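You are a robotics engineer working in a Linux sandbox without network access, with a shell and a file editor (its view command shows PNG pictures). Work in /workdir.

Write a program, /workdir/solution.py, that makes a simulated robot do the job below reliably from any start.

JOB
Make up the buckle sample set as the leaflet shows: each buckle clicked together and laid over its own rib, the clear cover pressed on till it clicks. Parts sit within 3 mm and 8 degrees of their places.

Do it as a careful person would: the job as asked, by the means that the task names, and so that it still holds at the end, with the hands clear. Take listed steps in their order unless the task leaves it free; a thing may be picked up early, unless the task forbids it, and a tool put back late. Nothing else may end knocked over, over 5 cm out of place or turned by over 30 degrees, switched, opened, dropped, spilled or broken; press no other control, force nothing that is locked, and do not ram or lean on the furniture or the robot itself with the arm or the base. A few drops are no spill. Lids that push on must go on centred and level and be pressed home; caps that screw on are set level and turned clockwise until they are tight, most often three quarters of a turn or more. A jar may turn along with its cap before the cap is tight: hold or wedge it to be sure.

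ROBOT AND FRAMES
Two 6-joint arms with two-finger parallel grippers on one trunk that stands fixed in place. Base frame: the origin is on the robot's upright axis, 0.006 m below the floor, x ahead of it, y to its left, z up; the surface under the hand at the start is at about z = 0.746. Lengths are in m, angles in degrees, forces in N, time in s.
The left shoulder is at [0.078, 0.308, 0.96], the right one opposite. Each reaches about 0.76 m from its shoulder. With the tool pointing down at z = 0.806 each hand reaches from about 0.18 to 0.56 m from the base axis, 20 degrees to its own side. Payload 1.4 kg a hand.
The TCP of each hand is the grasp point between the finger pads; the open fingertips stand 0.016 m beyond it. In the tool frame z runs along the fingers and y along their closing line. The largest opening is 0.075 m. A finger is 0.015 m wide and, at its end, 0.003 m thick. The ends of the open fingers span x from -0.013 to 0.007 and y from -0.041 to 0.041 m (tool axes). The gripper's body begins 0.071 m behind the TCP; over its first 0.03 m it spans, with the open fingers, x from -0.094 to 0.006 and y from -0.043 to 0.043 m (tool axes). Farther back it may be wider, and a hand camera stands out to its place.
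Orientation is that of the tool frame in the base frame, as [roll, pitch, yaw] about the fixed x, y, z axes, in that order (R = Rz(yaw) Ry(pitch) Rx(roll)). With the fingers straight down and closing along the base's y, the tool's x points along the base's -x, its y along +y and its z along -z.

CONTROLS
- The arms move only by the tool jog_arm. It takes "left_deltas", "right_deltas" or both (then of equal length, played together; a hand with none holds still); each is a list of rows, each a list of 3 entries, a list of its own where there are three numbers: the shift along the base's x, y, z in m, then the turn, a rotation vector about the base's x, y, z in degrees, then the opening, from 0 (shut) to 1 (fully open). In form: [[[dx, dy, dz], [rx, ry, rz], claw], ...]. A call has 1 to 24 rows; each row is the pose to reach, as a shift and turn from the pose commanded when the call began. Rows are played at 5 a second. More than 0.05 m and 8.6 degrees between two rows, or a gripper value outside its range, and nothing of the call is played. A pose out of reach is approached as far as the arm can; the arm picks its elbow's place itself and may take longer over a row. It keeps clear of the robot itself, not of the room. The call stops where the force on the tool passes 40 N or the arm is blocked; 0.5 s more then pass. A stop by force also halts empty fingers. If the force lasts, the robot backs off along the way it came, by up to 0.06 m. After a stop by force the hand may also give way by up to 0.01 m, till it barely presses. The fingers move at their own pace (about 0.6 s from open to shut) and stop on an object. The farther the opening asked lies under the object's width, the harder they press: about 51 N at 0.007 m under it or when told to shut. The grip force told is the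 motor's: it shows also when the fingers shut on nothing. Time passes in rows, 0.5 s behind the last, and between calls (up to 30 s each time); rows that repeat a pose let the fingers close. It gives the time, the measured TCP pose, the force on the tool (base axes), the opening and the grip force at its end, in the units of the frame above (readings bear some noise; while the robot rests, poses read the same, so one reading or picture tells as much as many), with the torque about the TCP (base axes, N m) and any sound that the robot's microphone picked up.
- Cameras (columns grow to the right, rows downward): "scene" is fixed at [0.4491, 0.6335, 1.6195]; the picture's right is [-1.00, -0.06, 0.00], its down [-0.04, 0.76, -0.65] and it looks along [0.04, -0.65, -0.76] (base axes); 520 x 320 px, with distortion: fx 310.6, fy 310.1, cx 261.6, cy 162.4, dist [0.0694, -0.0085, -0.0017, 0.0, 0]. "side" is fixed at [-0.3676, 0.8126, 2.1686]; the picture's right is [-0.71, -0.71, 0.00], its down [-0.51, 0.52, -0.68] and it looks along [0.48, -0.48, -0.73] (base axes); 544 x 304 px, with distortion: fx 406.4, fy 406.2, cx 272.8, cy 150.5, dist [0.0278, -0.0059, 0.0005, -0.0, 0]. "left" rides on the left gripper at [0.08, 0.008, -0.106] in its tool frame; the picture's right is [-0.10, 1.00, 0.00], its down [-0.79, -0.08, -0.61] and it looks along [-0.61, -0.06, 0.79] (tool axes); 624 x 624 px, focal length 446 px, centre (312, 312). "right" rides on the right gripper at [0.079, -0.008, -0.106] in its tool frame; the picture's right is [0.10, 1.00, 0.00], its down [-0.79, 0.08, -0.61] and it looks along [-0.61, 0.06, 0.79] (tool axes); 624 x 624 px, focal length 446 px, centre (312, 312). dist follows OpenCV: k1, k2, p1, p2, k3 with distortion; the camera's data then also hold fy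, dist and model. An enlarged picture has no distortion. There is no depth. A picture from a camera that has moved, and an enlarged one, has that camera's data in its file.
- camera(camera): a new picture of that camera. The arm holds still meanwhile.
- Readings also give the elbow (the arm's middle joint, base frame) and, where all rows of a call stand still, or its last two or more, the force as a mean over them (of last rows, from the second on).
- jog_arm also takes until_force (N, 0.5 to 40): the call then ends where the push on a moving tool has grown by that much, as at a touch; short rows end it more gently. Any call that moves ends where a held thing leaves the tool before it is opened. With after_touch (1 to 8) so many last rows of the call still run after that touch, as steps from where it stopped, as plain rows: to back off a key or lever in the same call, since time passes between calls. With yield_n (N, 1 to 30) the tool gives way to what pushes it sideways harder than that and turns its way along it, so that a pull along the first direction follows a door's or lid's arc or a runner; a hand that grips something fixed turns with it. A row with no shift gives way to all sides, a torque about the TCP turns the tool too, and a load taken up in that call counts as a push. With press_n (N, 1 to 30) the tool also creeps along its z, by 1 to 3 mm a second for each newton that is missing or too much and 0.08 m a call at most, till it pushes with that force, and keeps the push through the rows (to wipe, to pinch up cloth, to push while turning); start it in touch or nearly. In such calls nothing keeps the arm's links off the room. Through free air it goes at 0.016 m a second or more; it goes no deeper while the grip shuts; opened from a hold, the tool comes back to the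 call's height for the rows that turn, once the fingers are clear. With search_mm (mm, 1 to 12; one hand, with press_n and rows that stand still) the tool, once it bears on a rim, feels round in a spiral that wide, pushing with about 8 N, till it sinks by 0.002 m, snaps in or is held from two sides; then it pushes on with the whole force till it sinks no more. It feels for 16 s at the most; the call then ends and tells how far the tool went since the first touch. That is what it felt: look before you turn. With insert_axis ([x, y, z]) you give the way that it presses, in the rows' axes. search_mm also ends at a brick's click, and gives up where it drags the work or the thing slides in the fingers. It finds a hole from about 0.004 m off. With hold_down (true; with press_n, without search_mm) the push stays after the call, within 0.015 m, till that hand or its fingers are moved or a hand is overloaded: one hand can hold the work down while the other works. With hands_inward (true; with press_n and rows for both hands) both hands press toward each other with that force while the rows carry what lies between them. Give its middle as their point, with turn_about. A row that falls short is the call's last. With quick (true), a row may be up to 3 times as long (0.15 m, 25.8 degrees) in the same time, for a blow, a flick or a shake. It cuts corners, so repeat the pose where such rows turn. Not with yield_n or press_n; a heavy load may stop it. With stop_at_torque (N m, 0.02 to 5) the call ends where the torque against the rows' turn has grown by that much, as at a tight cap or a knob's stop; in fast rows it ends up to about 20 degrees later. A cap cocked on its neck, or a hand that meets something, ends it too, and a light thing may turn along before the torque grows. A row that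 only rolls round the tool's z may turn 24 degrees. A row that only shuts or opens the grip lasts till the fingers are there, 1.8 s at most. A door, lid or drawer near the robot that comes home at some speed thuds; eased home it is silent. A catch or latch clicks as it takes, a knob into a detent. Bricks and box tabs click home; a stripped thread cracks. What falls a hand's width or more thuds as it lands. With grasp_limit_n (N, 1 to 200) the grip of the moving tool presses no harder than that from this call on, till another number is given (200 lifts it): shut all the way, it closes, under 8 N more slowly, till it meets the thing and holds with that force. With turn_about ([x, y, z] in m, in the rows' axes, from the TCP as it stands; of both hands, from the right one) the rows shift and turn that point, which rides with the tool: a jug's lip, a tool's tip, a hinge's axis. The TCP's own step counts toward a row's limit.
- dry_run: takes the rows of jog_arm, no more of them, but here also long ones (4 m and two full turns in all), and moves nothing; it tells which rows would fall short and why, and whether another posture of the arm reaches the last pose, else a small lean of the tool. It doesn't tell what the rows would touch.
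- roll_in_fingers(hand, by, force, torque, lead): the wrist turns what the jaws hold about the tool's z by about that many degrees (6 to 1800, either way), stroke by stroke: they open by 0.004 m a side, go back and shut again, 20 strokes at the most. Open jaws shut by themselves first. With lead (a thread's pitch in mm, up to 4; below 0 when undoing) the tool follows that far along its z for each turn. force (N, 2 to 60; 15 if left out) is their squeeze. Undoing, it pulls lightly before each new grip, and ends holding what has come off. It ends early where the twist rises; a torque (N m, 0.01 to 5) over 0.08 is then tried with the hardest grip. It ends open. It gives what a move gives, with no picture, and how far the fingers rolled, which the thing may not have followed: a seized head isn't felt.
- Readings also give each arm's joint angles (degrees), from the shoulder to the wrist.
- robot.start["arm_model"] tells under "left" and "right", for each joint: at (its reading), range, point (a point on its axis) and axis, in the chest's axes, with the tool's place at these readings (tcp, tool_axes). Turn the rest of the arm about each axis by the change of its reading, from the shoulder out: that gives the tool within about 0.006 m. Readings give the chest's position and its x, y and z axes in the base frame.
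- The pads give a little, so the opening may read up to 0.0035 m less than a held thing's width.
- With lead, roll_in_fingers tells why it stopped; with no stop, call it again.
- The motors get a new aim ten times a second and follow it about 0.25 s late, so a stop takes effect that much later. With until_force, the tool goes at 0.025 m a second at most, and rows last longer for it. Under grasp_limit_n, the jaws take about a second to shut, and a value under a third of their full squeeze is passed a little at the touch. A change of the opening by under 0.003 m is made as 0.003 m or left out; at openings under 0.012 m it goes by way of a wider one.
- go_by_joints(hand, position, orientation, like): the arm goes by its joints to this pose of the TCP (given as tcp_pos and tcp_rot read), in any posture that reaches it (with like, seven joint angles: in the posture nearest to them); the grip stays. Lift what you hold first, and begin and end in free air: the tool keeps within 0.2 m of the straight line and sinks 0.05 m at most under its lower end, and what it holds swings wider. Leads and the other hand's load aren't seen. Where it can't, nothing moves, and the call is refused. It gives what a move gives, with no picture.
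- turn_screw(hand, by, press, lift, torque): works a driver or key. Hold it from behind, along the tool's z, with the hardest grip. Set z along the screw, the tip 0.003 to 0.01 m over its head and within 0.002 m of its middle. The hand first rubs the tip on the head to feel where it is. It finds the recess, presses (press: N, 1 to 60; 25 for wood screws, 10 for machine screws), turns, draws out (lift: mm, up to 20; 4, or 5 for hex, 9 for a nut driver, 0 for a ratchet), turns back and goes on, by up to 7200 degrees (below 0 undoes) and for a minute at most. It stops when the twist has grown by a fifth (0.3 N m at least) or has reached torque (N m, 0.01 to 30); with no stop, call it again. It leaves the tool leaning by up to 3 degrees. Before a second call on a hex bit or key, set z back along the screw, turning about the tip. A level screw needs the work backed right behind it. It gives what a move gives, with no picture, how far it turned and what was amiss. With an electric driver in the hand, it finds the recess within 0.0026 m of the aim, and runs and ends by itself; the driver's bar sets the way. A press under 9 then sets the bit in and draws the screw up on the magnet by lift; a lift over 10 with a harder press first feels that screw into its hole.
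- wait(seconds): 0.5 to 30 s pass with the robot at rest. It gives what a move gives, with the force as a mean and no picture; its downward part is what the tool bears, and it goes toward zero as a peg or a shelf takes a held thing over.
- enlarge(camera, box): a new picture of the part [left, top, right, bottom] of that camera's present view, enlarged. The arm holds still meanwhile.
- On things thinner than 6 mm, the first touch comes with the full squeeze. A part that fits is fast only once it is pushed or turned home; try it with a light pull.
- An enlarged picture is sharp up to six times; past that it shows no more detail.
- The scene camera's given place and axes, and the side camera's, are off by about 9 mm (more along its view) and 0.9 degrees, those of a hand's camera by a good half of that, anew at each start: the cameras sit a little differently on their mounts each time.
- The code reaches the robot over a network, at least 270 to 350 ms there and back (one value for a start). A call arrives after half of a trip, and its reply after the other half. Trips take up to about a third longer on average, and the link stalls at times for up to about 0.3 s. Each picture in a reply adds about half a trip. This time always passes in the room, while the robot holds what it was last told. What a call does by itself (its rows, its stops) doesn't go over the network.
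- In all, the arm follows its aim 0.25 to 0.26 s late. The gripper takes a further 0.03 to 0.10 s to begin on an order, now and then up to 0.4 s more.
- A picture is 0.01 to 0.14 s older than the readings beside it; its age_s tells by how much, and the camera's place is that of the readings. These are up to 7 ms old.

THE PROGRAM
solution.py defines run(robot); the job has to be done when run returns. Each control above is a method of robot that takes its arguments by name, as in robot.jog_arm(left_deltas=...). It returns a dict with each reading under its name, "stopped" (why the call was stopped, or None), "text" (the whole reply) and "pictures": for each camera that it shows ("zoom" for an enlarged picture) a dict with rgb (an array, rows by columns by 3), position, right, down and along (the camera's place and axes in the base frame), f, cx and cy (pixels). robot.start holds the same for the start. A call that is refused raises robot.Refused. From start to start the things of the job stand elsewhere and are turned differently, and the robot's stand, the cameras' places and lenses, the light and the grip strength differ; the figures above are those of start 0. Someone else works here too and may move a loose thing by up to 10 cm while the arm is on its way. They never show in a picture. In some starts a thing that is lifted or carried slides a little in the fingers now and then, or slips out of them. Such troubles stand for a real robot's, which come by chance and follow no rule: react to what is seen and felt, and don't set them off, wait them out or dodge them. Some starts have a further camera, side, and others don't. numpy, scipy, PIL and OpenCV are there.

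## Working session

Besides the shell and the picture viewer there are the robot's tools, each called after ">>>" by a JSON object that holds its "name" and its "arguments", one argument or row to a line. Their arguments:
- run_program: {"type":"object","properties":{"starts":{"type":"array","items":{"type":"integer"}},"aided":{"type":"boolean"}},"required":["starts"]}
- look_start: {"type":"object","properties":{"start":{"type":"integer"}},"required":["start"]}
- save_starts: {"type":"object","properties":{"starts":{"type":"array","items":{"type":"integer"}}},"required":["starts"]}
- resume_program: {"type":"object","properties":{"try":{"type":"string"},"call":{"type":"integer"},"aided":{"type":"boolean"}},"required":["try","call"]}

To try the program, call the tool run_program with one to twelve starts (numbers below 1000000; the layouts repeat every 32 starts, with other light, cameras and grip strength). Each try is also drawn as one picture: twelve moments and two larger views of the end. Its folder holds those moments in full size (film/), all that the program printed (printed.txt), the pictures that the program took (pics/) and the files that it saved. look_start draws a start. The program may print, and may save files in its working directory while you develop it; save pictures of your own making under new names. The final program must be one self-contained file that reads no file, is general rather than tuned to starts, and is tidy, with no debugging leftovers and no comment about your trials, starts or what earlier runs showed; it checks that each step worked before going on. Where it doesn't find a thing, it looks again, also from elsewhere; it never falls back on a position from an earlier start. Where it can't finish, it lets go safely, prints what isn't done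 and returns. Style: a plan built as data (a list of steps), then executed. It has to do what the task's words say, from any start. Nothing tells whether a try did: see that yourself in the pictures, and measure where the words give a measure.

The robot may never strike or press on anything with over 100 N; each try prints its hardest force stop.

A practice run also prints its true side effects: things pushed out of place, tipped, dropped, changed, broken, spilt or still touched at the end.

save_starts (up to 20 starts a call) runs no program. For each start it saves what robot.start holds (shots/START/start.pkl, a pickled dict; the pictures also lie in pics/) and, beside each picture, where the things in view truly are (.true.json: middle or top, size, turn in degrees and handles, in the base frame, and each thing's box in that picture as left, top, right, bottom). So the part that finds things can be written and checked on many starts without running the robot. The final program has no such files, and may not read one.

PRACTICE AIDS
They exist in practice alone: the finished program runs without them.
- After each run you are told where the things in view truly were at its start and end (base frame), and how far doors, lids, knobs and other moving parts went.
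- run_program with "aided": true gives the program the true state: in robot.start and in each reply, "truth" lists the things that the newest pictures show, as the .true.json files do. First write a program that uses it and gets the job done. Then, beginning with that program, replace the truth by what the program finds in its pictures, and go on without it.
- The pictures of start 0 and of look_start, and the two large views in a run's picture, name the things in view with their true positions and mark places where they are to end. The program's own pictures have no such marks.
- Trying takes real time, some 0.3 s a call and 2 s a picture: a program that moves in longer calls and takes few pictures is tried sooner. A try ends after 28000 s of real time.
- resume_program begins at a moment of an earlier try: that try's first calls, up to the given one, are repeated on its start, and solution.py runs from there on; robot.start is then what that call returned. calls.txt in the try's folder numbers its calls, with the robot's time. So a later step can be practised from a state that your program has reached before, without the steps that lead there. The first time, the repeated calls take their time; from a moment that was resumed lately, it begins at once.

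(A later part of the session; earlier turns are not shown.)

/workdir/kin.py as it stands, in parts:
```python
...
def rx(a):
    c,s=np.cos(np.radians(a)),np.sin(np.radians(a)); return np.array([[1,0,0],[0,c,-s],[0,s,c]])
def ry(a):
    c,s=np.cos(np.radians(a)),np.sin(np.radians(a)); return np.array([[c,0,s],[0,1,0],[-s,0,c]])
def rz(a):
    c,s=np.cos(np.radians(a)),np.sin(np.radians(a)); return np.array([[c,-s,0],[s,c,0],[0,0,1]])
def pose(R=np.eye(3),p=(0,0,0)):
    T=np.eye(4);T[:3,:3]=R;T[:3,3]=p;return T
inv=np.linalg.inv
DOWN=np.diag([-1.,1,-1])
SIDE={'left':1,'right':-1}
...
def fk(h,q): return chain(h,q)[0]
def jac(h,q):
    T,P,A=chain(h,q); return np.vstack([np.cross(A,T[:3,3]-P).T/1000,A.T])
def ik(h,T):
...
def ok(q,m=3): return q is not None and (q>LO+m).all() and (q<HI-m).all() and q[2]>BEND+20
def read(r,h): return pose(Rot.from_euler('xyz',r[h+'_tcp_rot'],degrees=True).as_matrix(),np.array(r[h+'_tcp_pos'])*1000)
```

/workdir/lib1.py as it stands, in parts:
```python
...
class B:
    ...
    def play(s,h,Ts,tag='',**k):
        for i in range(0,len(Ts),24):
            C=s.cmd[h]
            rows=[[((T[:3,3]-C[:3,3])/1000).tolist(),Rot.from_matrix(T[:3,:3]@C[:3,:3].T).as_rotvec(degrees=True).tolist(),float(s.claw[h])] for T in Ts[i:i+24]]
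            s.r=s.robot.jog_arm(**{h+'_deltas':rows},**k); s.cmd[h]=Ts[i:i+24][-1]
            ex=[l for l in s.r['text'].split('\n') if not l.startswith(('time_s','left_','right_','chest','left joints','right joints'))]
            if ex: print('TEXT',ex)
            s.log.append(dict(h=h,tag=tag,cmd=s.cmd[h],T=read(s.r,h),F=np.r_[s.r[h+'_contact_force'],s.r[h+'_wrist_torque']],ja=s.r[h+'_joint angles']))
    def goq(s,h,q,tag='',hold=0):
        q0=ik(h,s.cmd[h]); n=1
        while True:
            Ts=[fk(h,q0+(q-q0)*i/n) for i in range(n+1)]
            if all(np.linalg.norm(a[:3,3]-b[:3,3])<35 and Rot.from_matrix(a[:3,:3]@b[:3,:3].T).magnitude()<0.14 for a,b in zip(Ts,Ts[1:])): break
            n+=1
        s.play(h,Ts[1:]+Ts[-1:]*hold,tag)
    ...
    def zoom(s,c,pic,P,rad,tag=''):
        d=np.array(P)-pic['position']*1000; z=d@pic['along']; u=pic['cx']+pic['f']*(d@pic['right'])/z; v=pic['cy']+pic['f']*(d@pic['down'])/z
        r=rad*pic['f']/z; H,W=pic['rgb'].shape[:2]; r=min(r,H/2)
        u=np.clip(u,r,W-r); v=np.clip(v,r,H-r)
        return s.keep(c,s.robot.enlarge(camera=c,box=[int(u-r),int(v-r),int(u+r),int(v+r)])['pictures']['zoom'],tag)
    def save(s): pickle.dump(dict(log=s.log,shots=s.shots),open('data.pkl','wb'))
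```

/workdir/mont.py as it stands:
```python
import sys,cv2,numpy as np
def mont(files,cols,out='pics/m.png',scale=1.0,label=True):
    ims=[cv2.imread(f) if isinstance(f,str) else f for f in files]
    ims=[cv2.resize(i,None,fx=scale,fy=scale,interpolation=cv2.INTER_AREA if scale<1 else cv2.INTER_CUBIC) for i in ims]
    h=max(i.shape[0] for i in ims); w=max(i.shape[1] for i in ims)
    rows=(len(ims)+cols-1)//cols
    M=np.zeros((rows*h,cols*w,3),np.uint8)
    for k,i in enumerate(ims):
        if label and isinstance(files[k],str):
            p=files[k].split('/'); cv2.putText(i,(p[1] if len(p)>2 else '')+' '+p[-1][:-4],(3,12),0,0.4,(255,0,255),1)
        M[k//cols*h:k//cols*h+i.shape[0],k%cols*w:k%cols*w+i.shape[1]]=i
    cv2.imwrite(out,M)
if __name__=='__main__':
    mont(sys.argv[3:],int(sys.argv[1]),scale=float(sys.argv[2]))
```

View /workdir/pics/m.png

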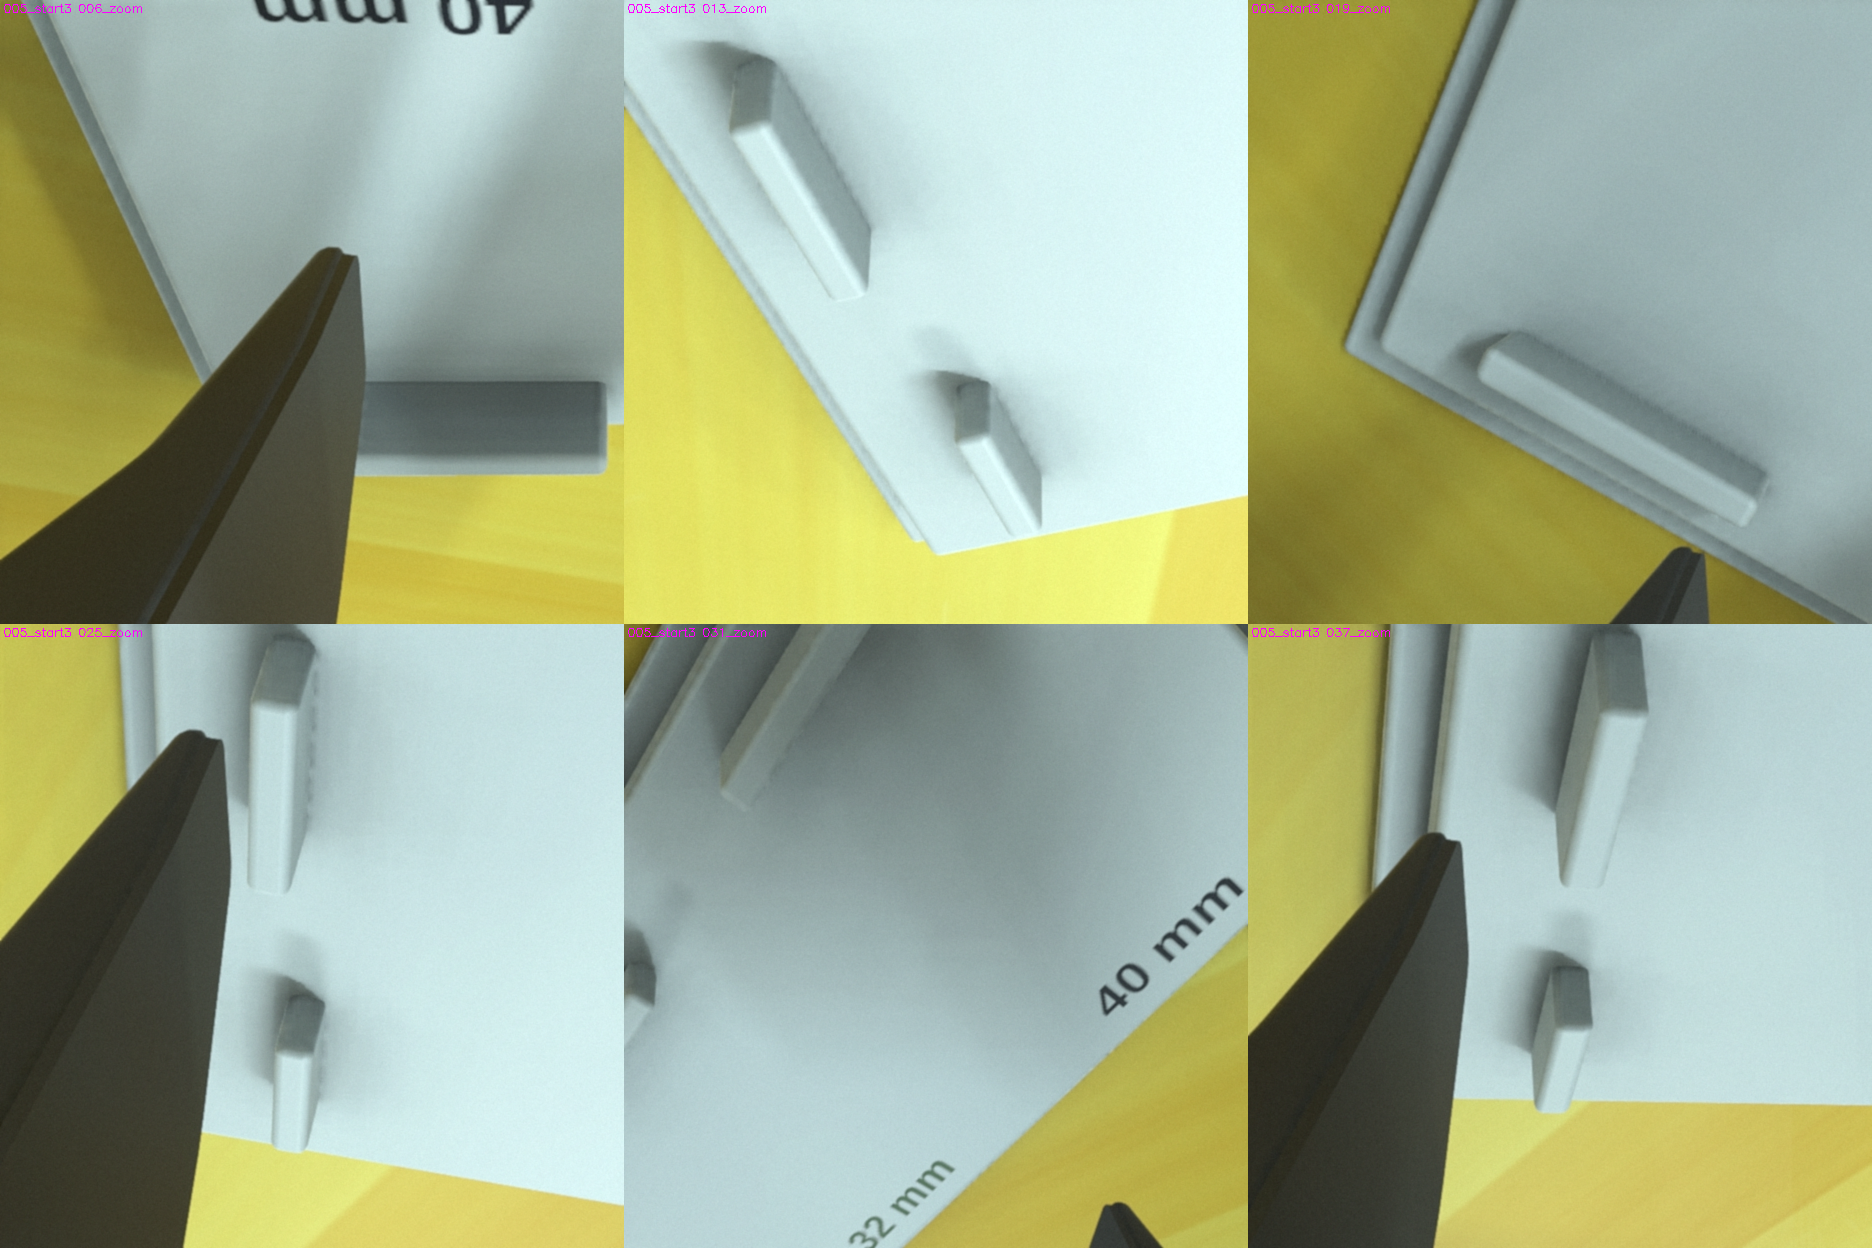

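```bash
cd /workdir
cat kin.py lib1.py > solution.py; cat >> solution.py <<'E'
LAG=np.array([0.4,1.7,1.1,1.25,1,1])
def run(robot):
    np.set_printoptions(precision=2,suppress=True,linewidth=200)
    b=B(robot); h='left'
    T=pose(rz(-20)@DOWN,[420,80,840]); b.goq(h,ik(h,T)); b.play(h,[read(b.r,h)]*2)
    for j in range(6):
      for hold in (1,3):
        for sg in (1,-1):
            out=[];oth=0
            for A in ([0,.1,.2,.3,.4,.5,.6,.7,.8,1,1.3] if hold==3 else [0,.15,.3,.45,.6,.75,.9,1.05,1.2,1.5,2]):
                A=LAG[j]+A*(0.5 if j==0 else 1)
                q=b.q(h); p=read(b.r,h)[:3,3]; e=np.eye(6)[j]
                b.play(h,[fk(h,q+sg*A*e)]*hold+[fk(h,q)])
                J=jac(h,q)[:3,j]*1000*np.pi/180; d=read(b.r,h)[:3,3]-p
                x=d@J/(J@J) if j<5 else (b.q(h)-q)[5]
                out.append(sg*x); oth=max(oth,np.linalg.norm(d-x*J))
            print(j,hold,'%2d'%sg,np.array(out),'oth %.1f'%oth,'mm/deg %.1f'%np.linalg.norm(J))
E
```

```text
(no output)
```

>>> {"name": "run_program", "arguments": {
  "starts": [3]
}}

```text
start 3: the program ran to its end; ended at 386 s after 266 calls; force stops 0; side effects: none; picture: runs/006_start3/film.png
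truly, at the start (base frame, m): grey sample base middle [0.377, -0.016, 0.753], turned -72.0 degrees; red buckle housing middle [0.519, 0.075, 0.746], turned -77.0 degrees; green buckle housing middle [0.459, 0.184, 0.747], turned -124.0 degrees; black buckle housing middle [0.668, 0.236, 0.748], turned -76.0 degrees; red buckle tongue middle [0.454, -0.382, 0.746], turned -84.0 degrees; green buckle tongue middle [0.401, -0.271, 0.747], turned -98.0 degrees; black buckle tongue middle [0.654, -0.427, 0.748], turned -98.0 degrees; clear sample cover middle [0.66, 0.012, 0.764], turned -100.0 degrees
truly, at the end (base frame, m): grey sample base middle [0.377, -0.016, 0.753], turned -72.0 degrees; red buckle housing middle [0.519, 0.075, 0.746], turned -77.0 degrees; green buckle housing middle [0.459, 0.184, 0.747], turned -124.0 degrees; black buckle housing middle [0.668, 0.236, 0.748], turned -76.0 degrees; red buckle tongue middle [0.454, -0.382, 0.746], turned -84.0 degrees; green buckle tongue middle [0.401, -0.271, 0.747], turned -98.0 degrees; black buckle tongue middle [0.654, -0.427, 0.748], turned -98.0 degrees; clear sample cover middle [0.66, 0.012, 0.764], turned -100.0 degrees
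0 1  1 [ 0.05 -0.    0.04 -0.03  0.07  0.1   0.08 -0.03  0.01  0.01  0.07] oth 0.2 mm/deg 7.2
0 1 -1 [-0.03 -0.06 -0.    0.02 -0.01  0.05 -0.05 -0.07 -0.02 -0.01  0.05] oth 0.4 mm/deg 7.2
0 3  1 [-0.07  0.04  0.06 -0.05  0.   -0.04 -0.01  0.01  0.01  0.03  0.17] oth 0.2 mm/deg 7.2
0 3 -1 [-0.04 -0.09 -0.01 -0.02 -0.    0.02 -0.04  0.05 -0.01  0.09  0.14] oth 0.3 mm/deg 7.2
1 1  1 [ 0.   -0.   -0.    0.01  0.    0.01  0.06  0.13  0.02  0.14  0.68] oth 0.7 mm/deg 7.1
1 1 -1 [-0.02  0.   -0.    0.05 -0.01  0.01  0.   -0.02  0.    0.01  0.14] oth 0.6 mm/deg 7.1
1 3  1 [0.01 0.01 0.11 0.28 0.45 0.56 0.5  0.53 0.96 1.24 1.5 ] oth 0.7 mm/deg 7.1
1 3 -1 [-0.06 -0.01  0.01  0.01 -0.01 -0.01 -0.   -0.01  0.01  0.03  0.71] oth 0.6 mm/deg 7.1
2 1  1 [-0.01 -0.01  0.24  0.28  0.55  0.48  0.52  0.7   1.21  1.29  0.69] oth 0.5 mm/deg 6.2
2 1 -1 [ 0.3  -0.01 -0.    0.01 -0.02  0.    0.56  0.18  0.01  0.09  0.69] oth 1.0 mm/deg 6.2
2 3  1 [0.31 0.73 0.69 1.22 1.08 0.48 0.75 0.96 0.75 1.   0.89] oth 0.6 mm/deg 6.2
2 3 -1 [0.03 0.29 0.36 0.79 0.72 0.6  0.85 1.02 0.89 0.74 1.  ] oth 0.9 mm/deg 6.2
3 1  1 [ 0.08  0.06  0.05  0.01 -0.01  0.2   0.23  0.19  0.32  0.39  0.88] oth 0.4 mm/deg 4.3
3 1 -1 [-0.   -0.01  0.02  0.01 -0.02  0.    0.17  0.39  0.11  0.28  0.63] oth 0.5 mm/deg 4.3
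3 3  1 [-0.03  0.05  0.41  0.01  0.62  0.48  0.39  0.57  1.1   0.8   0.75] oth 0.6 mm/deg 4.3
3 3 -1 [0.12 0.01 0.03 0.44 0.42 0.25 0.19 0.55 0.26 0.84 0.99] oth 0.7 mm/deg 4.3
4 1  1 [ 0.06  0.05 -0.09  0.05  0.    0.    0.03  0.23  0.31  0.54  0.69] oth 0.3 mm/deg 2.9
4 1 -1 [-0.05 -0.   -0.24  0.08  0.12  0.16  0.03  0.12  0.27  0.31  0.45] oth 0.2 mm/deg 2.9
4 3  1 [0.05 0.03 0.05 0.25 0.23 0.61 0.73 0.55 0.73 0.68 1.1 ] oth 0.3 mm/deg 2.9
4 3 -1 [-0.2   0.2   0.2   0.2   0.29  0.26  0.14  0.68  0.63  0.68  1.02] oth 0.4 mm/deg 2.9
5 1  1 [-0.01 -0.02  0.07 -0.04  0.01  0.08  0.08  0.13  0.28  0.4   0.59] oth 0.6 mm/deg 0.8
5 1 -1 [ 0.03 -0.01  0.02 -0.03  0.03  0.09  0.16  0.28  0.18  0.35  0.61] oth 0.4 mm/deg 0.8
5 3  1 [0.   0.   0.   0.01 0.23 0.29 0.37 0.19 0.66 0.94 0.99] oth 0.5 mm/deg 0.8
5 3 -1 [-0.08  0.11  0.02  0.17  0.17  0.45  0.34  0.51  0.53  0.95  0.99] oth 0.4 mm/deg 0.8
```

```bash
cd /workdir; cat > vis.py <<'E'
import cv2
from kin import *
from scipy.spatial import ConvexHull
def apply(T,P): return np.asarray(P,float)@T[:3,:3].T+T[:3,3]
def twist(x): return pose(Rot.from_rotvec(x[3:],degrees=True).as_matrix(),x[:3])
def untwist(T): return np.r_[T[:3,3],Rot.from_matrix(T[:3,:3]).as_rotvec(degrees=True)]
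class View:
    def __init__(s,pic,T=None):
        s.rgb=pic['rgb'];s.f=pic['f'];s.c=np.array([pic['cx'],pic['cy']])-0.5
        s.T=T if T is not None else pose(Rot.from_matrix(np.c_[pic['right'],pic['down'],pic['along']]).as_matrix(),np.array(pic['position'])*1000)
        s.img=s.rgb.astype(np.float32); s.mask=None
    def project(s,P):
        C=(np.asarray(P)-s.T[:3,3])@s.T[:3,:3]; return s.c+s.f*C[...,:2]/np.maximum(C[...,2:],1)
    def ray(s,uv):
        uv=np.asarray(uv,float); return np.concatenate([(uv-s.c)/s.f,np.ones(uv.shape[:-1]+(1,))],-1)@s.T[:3,:3].T
    def on_plane(s,uv,z,X=np.eye(4)):
        o=apply(inv(X),s.T[:3,3]);d=s.ray(uv)@X[:3,:3]; return o+d*((z-o[2])/d[...,2:])
    def sample(s,uv,img=None):
        uv=uv.astype(np.float32); return cv2.remap(s.img if img is None else img,uv[...,0],uv[...,1],cv2.INTER_LINEAR,borderMode=cv2.BORDER_REPLICATE)
    def ortho(s,X,xs,ys,z):
        x,y=np.meshgrid(xs,ys); return s.sample(s.project(apply(X,np.dstack([x,y,0*x+z]))))
def loadpic(f):
    import json
    p=json.load(open(f[:-4]+'.json'));p['rgb']=cv2.imread(f)[...,::-1].copy();return p
def rect(x0,x1,y0,y1): return [(x0,y0),(x1,y0),(x1,y1),(x0,y1)]
def solid(P):
    return np.unique(ConvexHull(P).equations.round(5),axis=0)
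def prism(poly,z0,z1): return solid([(x,y,z) for x,y in poly for z in (z0,z1)])
def blocked(solids,eye,P,shrink=0.15,far=1.0):
    hit=np.zeros(len(P),bool);D=P-eye
    for E in solids:
        a=E[:,:3]@eye+E[:,3]+shrink;b=D@E[:,:3].T;b[np.abs(b)<1e-9]=1e-9;t=-a/b
        hit|=np.maximum(np.where(b<0,t,0).max(1),0)<np.minimum(np.where(b>0,t,far).min(1),far)
    return hit
E
cat > a2.py <<'E'
from vis import *
import mont
ims=[]
for f,c,yaw,z in (('042',[391,226],-90,759),('105',[428,-211],-105,759),('084',[550,-213],-88,758),('076',[598,319],-51,761)):
    v=View(loadpic(f'runs/004_start0/pics/{f}_zoom.png'))
    g=(255*(v.rgb/255.)**(0.6 if f!='076' else 0.45)).astype(np.uint8)[...,::-1]
    g=cv2.resize(g[40:500,100:560],None,fx=2,fy=2,interpolation=cv2.INTER_CUBIC); ims.append(g)
mont.mont(ims,2)
E
python3 a2.py
```

```text
(no output)
```

View /workdir/pics/m.png

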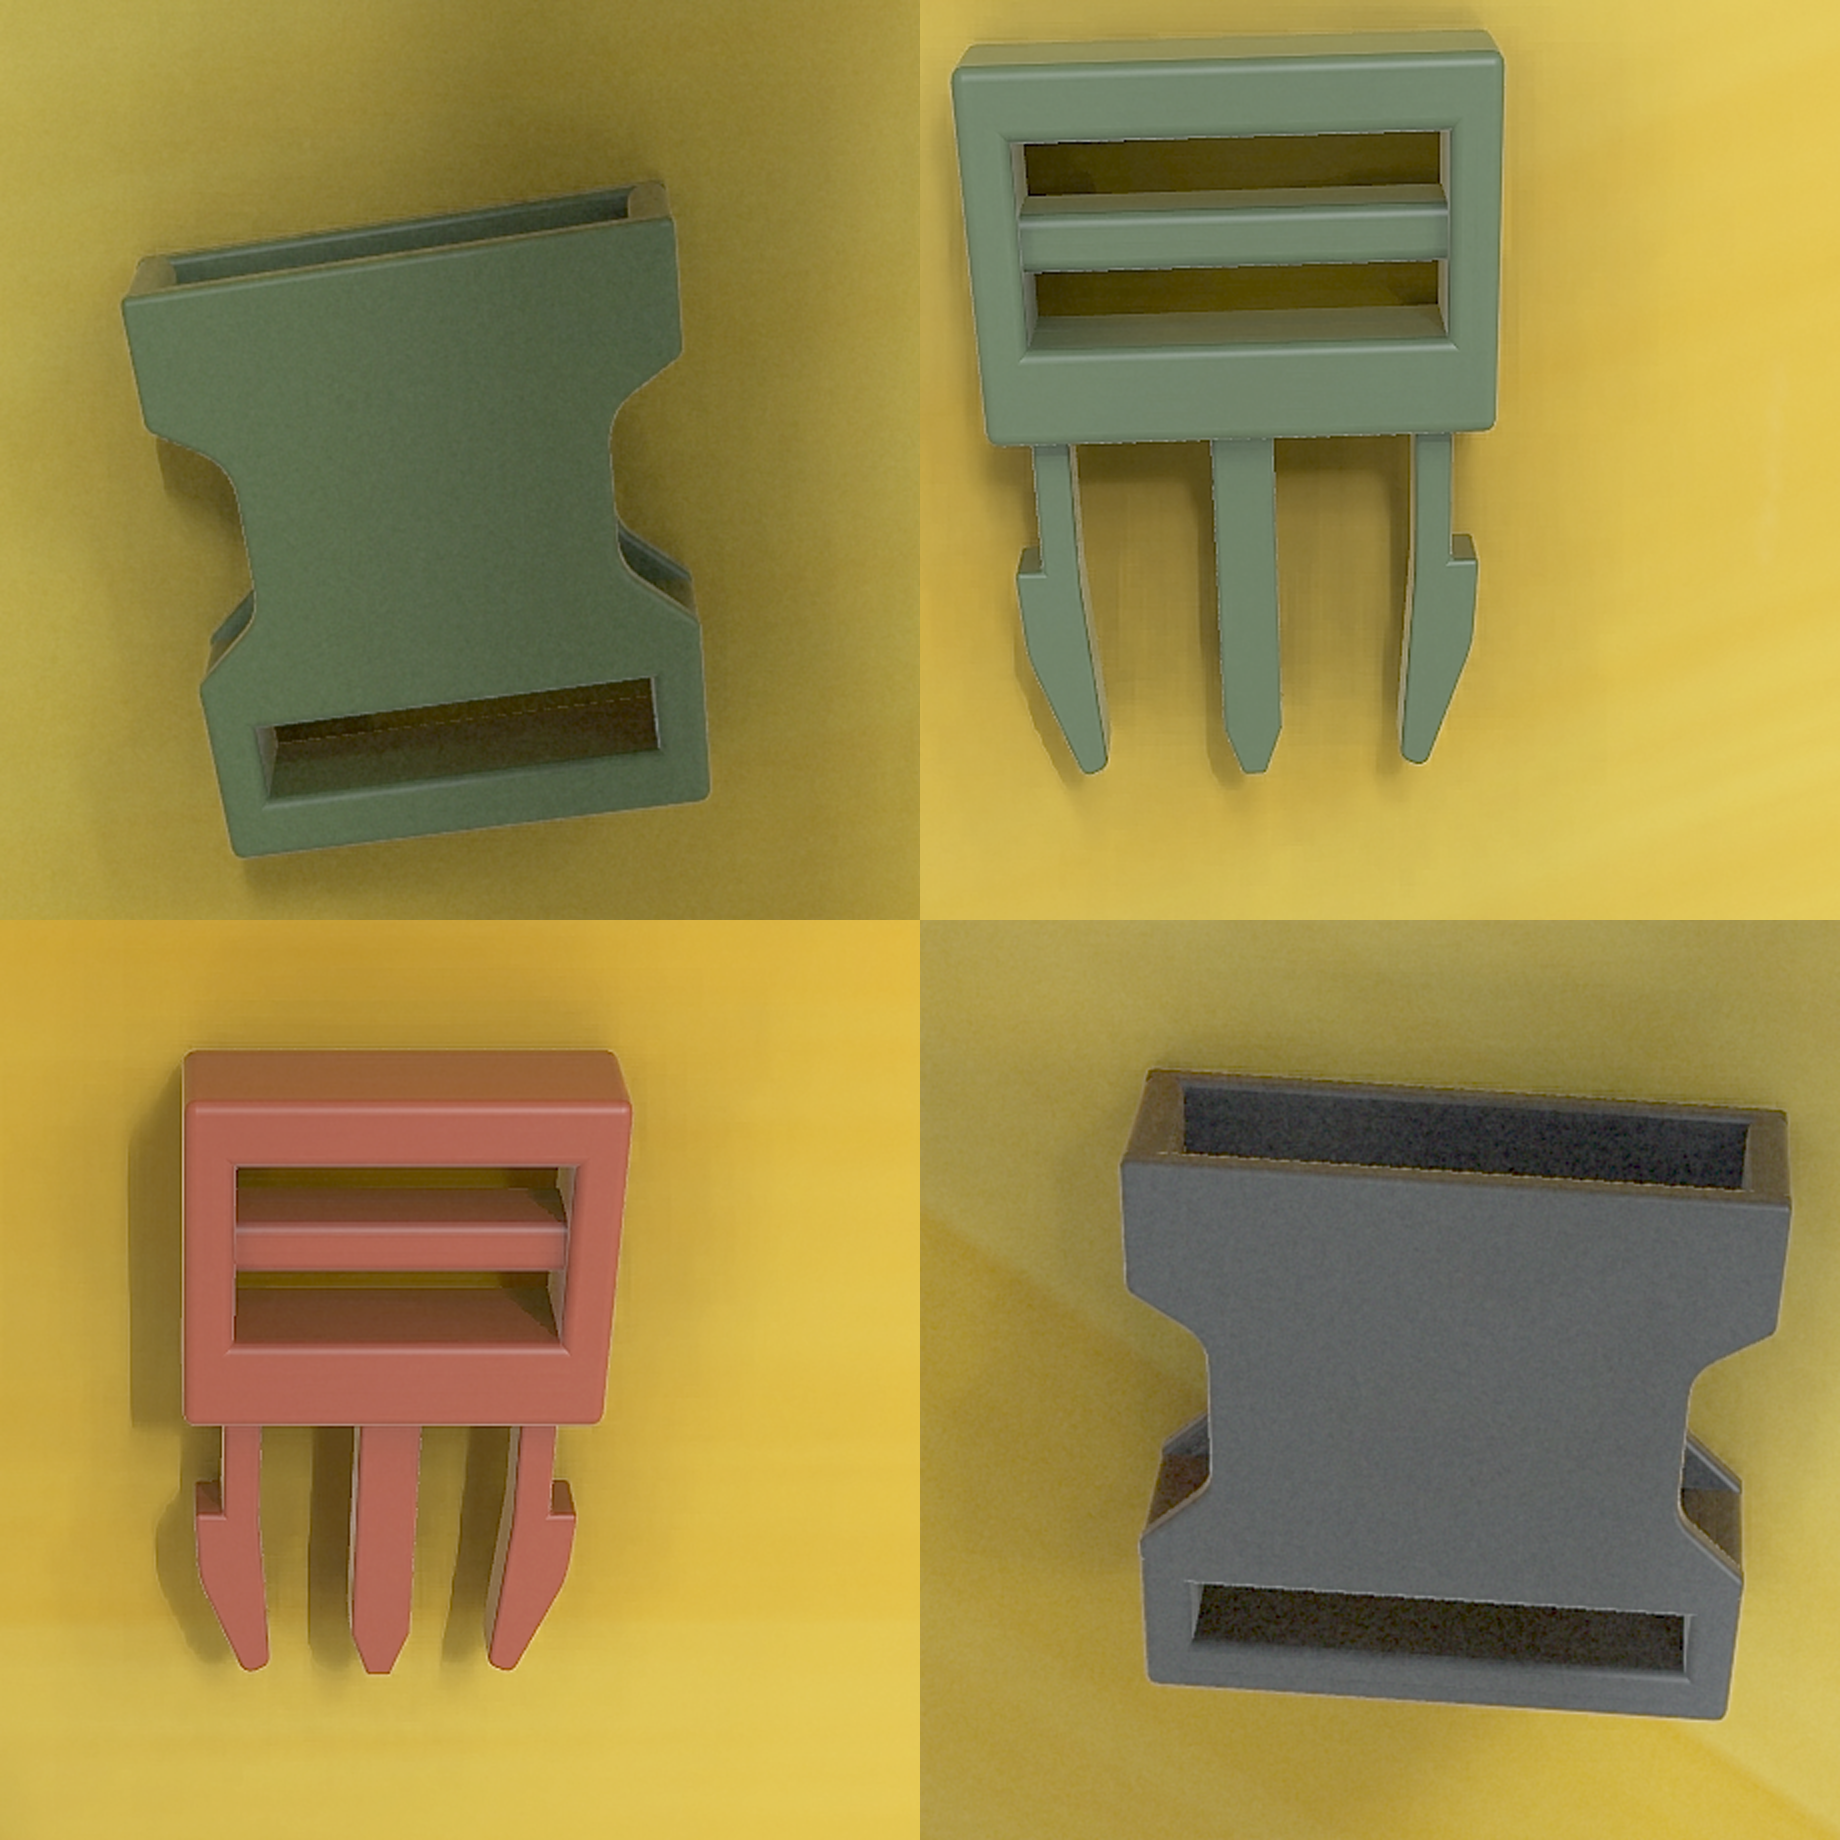

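```bash
cd /workdir; cat > a3.py <<'E'
from vis import *
np.set_printoptions(precision=1,suppress=True,linewidth=200)
from scipy.optimize import least_squares
def go(f,off,W,L,H,cor,groups,c,yaw):
    v=View(loadpic(f'runs/004_start0/pics/{f}_zoom.png'))
    px=lambda p:(np.array(p,float)-off+0.5)/2-0.5+[100,40]
    X0=pose(rz(yaw),[*c,746])
    def res(x):
        l=L or x[6]
        P=[(W/2,0,H),(-W/2,0,H),(-W/2,l,H),(W/2,l,H)]
        return np.r_[(v.project(apply(X0@twist(x[:6]),P))-px(cor)).ravel(),x[3:5]*0.05]
    r=least_squares(res,np.r_[np.zeros(6),26.]);X=X0@twist(r.x[:6]);print(f,r.x,np.abs(r.fun).max())
    for n,z,g in groups: print('  ',n,v.on_plane(px(g),z,X)[:,:2].round(1).tolist())
go('042',(0,0),41,44,13,[(120,299),(674,217),(710,797),(235,859)],[('notch',13,[(146,429),(222,460),(235,487),(255,600),(250,632),(201,686),(682,352),(620,405),(610,435),(620,555),(635,582),(698,623)]),('slot',13,[(256,725),(656,676),(662,750),(266,802)])],(369,226),-90)
go('076',(920,920),49,49,15,[(1120,1161),(1791,1208),(1725,1721),(1148,1682)],[('notch',15,[(1126,1287),(1200,1335),(1209,1360),(1210,1475),(1200,1497),(1141,1541),(1776,1331),(1700,1372),(1690,1395),(1679,1510),(1688,1535),(1743,1583)]),('slot',15,[(1196,1581),(1691,1613),(1686,1677),(1191,1644)]),('mouth',13.3,[(1183,1155),(1744,1190)])],(580,300),-51)
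go('105',(920,0),41,0,13,[(951,69),(1504,51),(1496,431),(988,446)],[('win',13,[(1010,141),(1452,128),(1452,345),(1027,353)]),('bar',10.5,[(1020,214),(1448,203),(1448,260),(1024,271)]),('prong',10.5,[(1034,446),(1070,446),(1045,573),(1017,573),(1028,648),(1083,770),(1105,766),(1083,590)]),('mid',10.5,[(1213,440),(1274,440),(1281,727),(1266,773),(1244,773),(1225,727)])],(402,-205),-105)
go('084',(0,920),34,0,12,[(185,1101),(632,1101),(602,1424),(184,1424)],[('win',12,[(234,1164),(580,1164),(565,1348),(232,1348)]),('prong',9.5,[(224,1516),(197,1516),(201,1575),(243,1667),(268,1663),(260,1500)]),('mid',9.5,[(359,1426),(419,1426),(408,1636),(390,1674),(368,1674),(353,1636)])],(525,-213),-88)
E
python3 a3.py
```

```text
042 [-0.2  2.2  0.6 -4.2  0.1  1.3 26. ] 0.41770080771618723
   notch [[20.6, 9.0], [15.2, 12.0], [14.6, 14.1], [14.7, 22.8], [15.5, 25.2], [20.3, 29.0], [-20.5, 9.1], [-15.5, 12.2], [-14.6, 14.2], [-14.6, 23.2], [-15.6, 25.4], [-20.4, 29.3]]
   slot [[16.5, 32.8], [-16.7, 33.1], [-16.8, 39.4], [16.9, 39.4]]
076 [-11.1  -2.5  -2.3  -3.    2.1   1.5  26. ] 0.3154652488225338
   notch [[24.6, 10.5], [19.1, 14.3], [18.4, 16.5], [18.6, 27.2], [19.5, 29.4], [24.5, 34.2], [-24.6, 10.5], [-19.2, 14.5], [-18.6, 16.7], [-18.7, 27.5], [-19.7, 29.9], [-24.5, 34.3]]
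   slot [[20.1, 37.9], [-20.6, 37.7], [-20.8, 44.5], [20.7, 44.6]]
   mouth [[20.1, 0.1], [-21.0, -0.2]]
105 [ 9.8  1.6 -8.5  1.  -0.   5.2 25.8] 0.14473913316237486
   win [[16.6, 4.7], [-16.7, 4.8], [-16.9, 19.5], [16.7, 19.1]]
   bar [[16.6, 9.9], [-16.6, 10.0], [-16.6, 13.9], [16.6, 13.8]]
   prong [[17.1, 26.4], [14.1, 26.5], [17.1, 36.3], [19.4, 36.2], [19.1, 42.3], [15.3, 52.9], [13.3, 52.6], [14.0, 37.7]]
   mid [[2.4, 26.4], [-2.6, 26.5], [-2.4, 49.6], [-0.9, 53.6], [1.0, 53.5], [2.5, 49.5]]
084 [  6.2  -1.5 -11.1   0.8  -0.8   5.7  25.6] 0.06168293318251017
   win [[13.2, 4.7], [-13.4, 4.7], [-13.5, 19.2], [13.2, 19.2]]
   prong [[13.6, 34.7], [15.9, 34.7], [15.5, 40.0], [11.8, 48.6], [9.7, 48.2], [10.6, 33.2]]
   mid [[2.6, 26.8], [-2.3, 26.8], [-2.4, 45.7], [-1.0, 49.3], [0.9, 49.3], [2.4, 45.7]]
```

```bash
cd /workdir
cat kin.py lib1.py > solution.py; cat >> solution.py <<'E'
def run(robot):
    b=B(robot); rng=np.random.default_rng(1)
    for h in ('right','left'):
        home=b.q(h)
        for name in b.truth:
            if 'base' in name or ('housing' in name)!=(h=='left'): continue
            n=0; big='cover' in name
            while n<(8 if big else 5):
                t=b.truth[name]; P=np.array(t['centre'])*1000
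                R=rz(rng.uniform(-180,180))@ry(rng.uniform(-30,25))@rx(rng.uniform(-25,25))@DOWN
                cam=P-R@np.array([-0.42,0,0.91])*(rng.uniform(220,280) if big else rng.uniform(170,200)); T=pose(R,cam-R@[80,0,-106])
                q=ik(h,T)
                if not ok(q) or T[2,3]<P[2]+65: continue
                q0=ik(h,b.cmd[h])
                if min(fk(h,q0+(q-q0)*u)[2,3] for u in np.linspace(0.2,1,9))<P[2]+62: continue
                b.goq(h,q,'view',hold=2); pic=b.cam(h,'full '+name); n+=1
                b.zoom(h,pic,np.array(b.truth[name]['centre'])*1000,45 if not big or n%2 else 120,name)
        b.goq(h,ik(h,pose(DOWN,[330,230*SIDE[h],830])))
        for c in (1,0.7,0.4,0):
            b.claw[h]=c; b.play(h,[b.cmd[h]]*3); b.cam(h,'finger')
        b.claw[h]=1
        b.goq(h,home)
    b.save()
E
```

```text
(no output)
```

>>> {"name": "run_program", "arguments": {
  "starts": [7],
  "aided": true
}}

```text
start 7: the program crashed; ended at 22 s after 15 calls; force stops 0; side effects: none; picture: runs/007_start7/film.png
truly, at the start (base frame, m): grey sample base middle [0.345, -0.142, 0.749], turned 79.0 degrees; red buckle housing middle [0.54, 0.1, 0.742], turned -67.0 degrees; green buckle housing middle [0.568, 0.039, 0.743], turned -93.0 degrees; black buckle housing middle [0.407, 0.224, 0.744], turned -106.0 degrees; red buckle tongue middle [0.467, -0.322, 0.742], turned -130.0 degrees; green buckle tongue middle [0.61, -0.242, 0.743], turned -118.0 degrees; black buckle tongue middle [0.561, -0.341, 0.744], turned -62.0 degrees; clear sample cover middle [0.546, -0.105, 0.76], turned -168.0 degrees
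truly, at the end (base frame, m): grey sample base middle [0.345, -0.142, 0.749], turned 79.0 degrees; red buckle housing middle [0.54, 0.1, 0.742], turned -67.0 degrees; green buckle housing middle [0.568, 0.039, 0.743], turned -93.0 degrees; black buckle housing middle [0.407, 0.224, 0.744], turned -106.0 degrees; red buckle tongue middle [0.467, -0.322, 0.742], turned -130.0 degrees; green buckle tongue middle [0.61, -0.242, 0.743], turned -118.0 degrees; black buckle tongue middle [0.561, -0.341, 0.744], turned -62.0 degrees; clear sample cover middle [0.546, -0.105, 0.76], turned -168.0 degrees; leaflet middle [0.785, -0.035, 0.869], turned -88.0 degrees
Traceback (most recent call last):
  File "solution.py", line 73, in run
    for name in b.truth:
                ^^^^^^^
RuntimeError: dictionary changed size during iteration
```

```bash
cd /workdir; python3 -c "
import pickle,mont,numpy as np
D=pickle.load(open('runs/007_start7/data.pkl','rb'))['shots']
F=[s for s in D if s['tag']=='finger']; print([s['w'] for s in F])
C=[s for s in D if s['tag']=='clear sample cover']
mont.mont([s['pic']['rgb'][...,::-1].copy() for s in [F[0],F[2],F[3],C[0],C[1],C[3]]],3)
"
```

```text
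Traceback (most recent call last):
  File "<string>", line 3, in <module>
    D=pickle.load(open('runs/007_start7/data.pkl','rb'))['shots']
                  ~~~~^^^^^^^^^^^^^^^^^^^^^^^^^^^^^^^^^
FileNotFoundError: [Errno 2] No such file or directory: 'runs/007_start7/data.pkl'
```

View /workdir/pics/m.png

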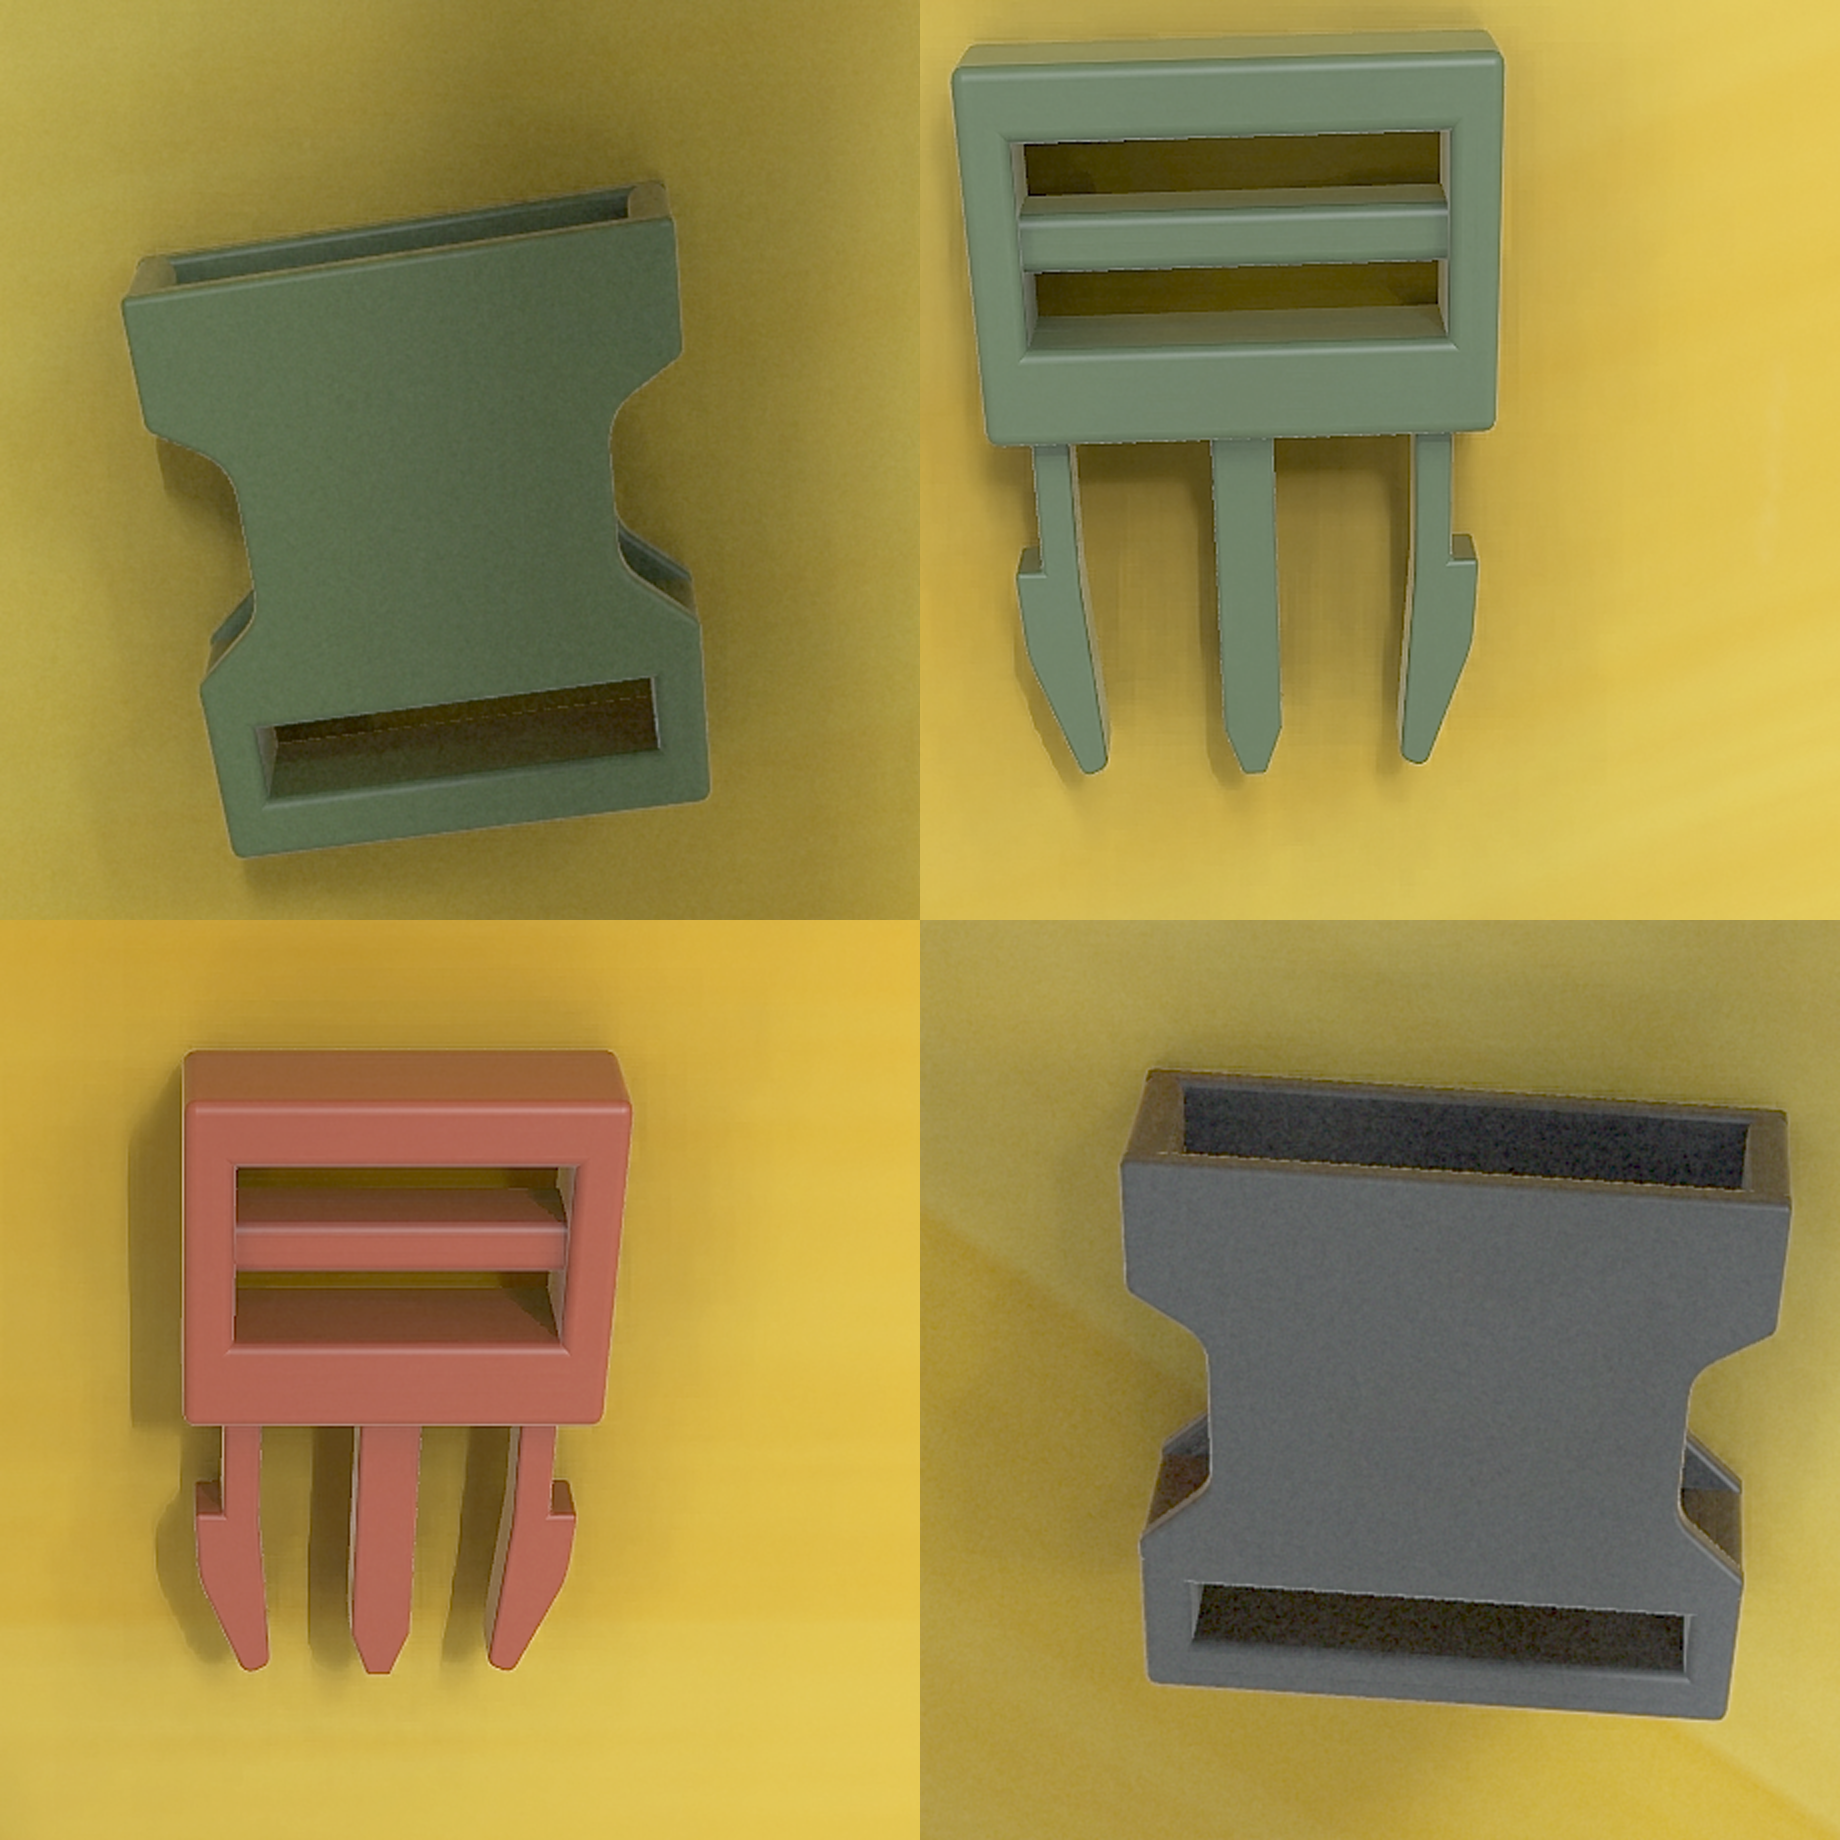

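```bash
cd /workdir; sed -i 's/for name in b.truth:/for name in [n for n in b.truth if "leaf" not in n]:/' solution.py
```

```text
(no output)
```

>>> {"name": "run_program", "arguments": {
  "starts": [7],
  "aided": true
}}

```text
start 7: the program ran to its end; ended at 198 s after 138 calls; force stops 0; side effects: none; picture: runs/008_start7/film.png
truly, at the start (base frame, m): grey sample base middle [0.345, -0.142, 0.749], turned 79.0 degrees; red buckle housing middle [0.54, 0.1, 0.742], turned -67.0 degrees; green buckle housing middle [0.568, 0.039, 0.743], turned -93.0 degrees; black buckle housing middle [0.407, 0.224, 0.744], turned -106.0 degrees; red buckle tongue middle [0.467, -0.322, 0.742], turned -130.0 degrees; green buckle tongue middle [0.61, -0.242, 0.743], turned -118.0 degrees; black buckle tongue middle [0.561, -0.341, 0.744], turned -62.0 degrees; clear sample cover middle [0.546, -0.105, 0.76], turned -168.0 degrees
truly, at the end (base frame, m): grey sample base middle [0.345, -0.142, 0.749], turned 79.0 degrees; red buckle housing middle [0.605, 0.126, 0.742], turned -67.0 degrees; green buckle housing middle [0.568, 0.039, 0.743], turned -93.0 degrees; black buckle housing middle [0.407, 0.224, 0.744], turned -106.0 degrees; red buckle tongue middle [0.467, -0.322, 0.742], turned -130.0 degrees; green buckle tongue middle [0.61, -0.242, 0.743], turned -118.0 degrees; black buckle tongue middle [0.561, -0.341, 0.744], turned -62.0 degrees; clear sample cover middle [0.546, -0.105, 0.76], turned -168.0 degrees
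```

```bash
cd /workdir; python3 -c "
import pickle,mont,numpy as np
D=pickle.load(open('runs/008_start7/data.pkl','rb'))['shots']
F=[s for s in D if s['tag']=='finger']; print([s['w'] for s in F])
C=[s for s in D if s['tag']=='clear sample cover']
mont.mont([s['pic']['rgb'][...,::-1].copy() for s in [F[0],F[2],F[3],C[0],C[1],C[3]]],3)
"
```

```text
[0.075, 0.053, 0.03, 0.0, 0.075, 0.053, 0.03, 0.0]
```

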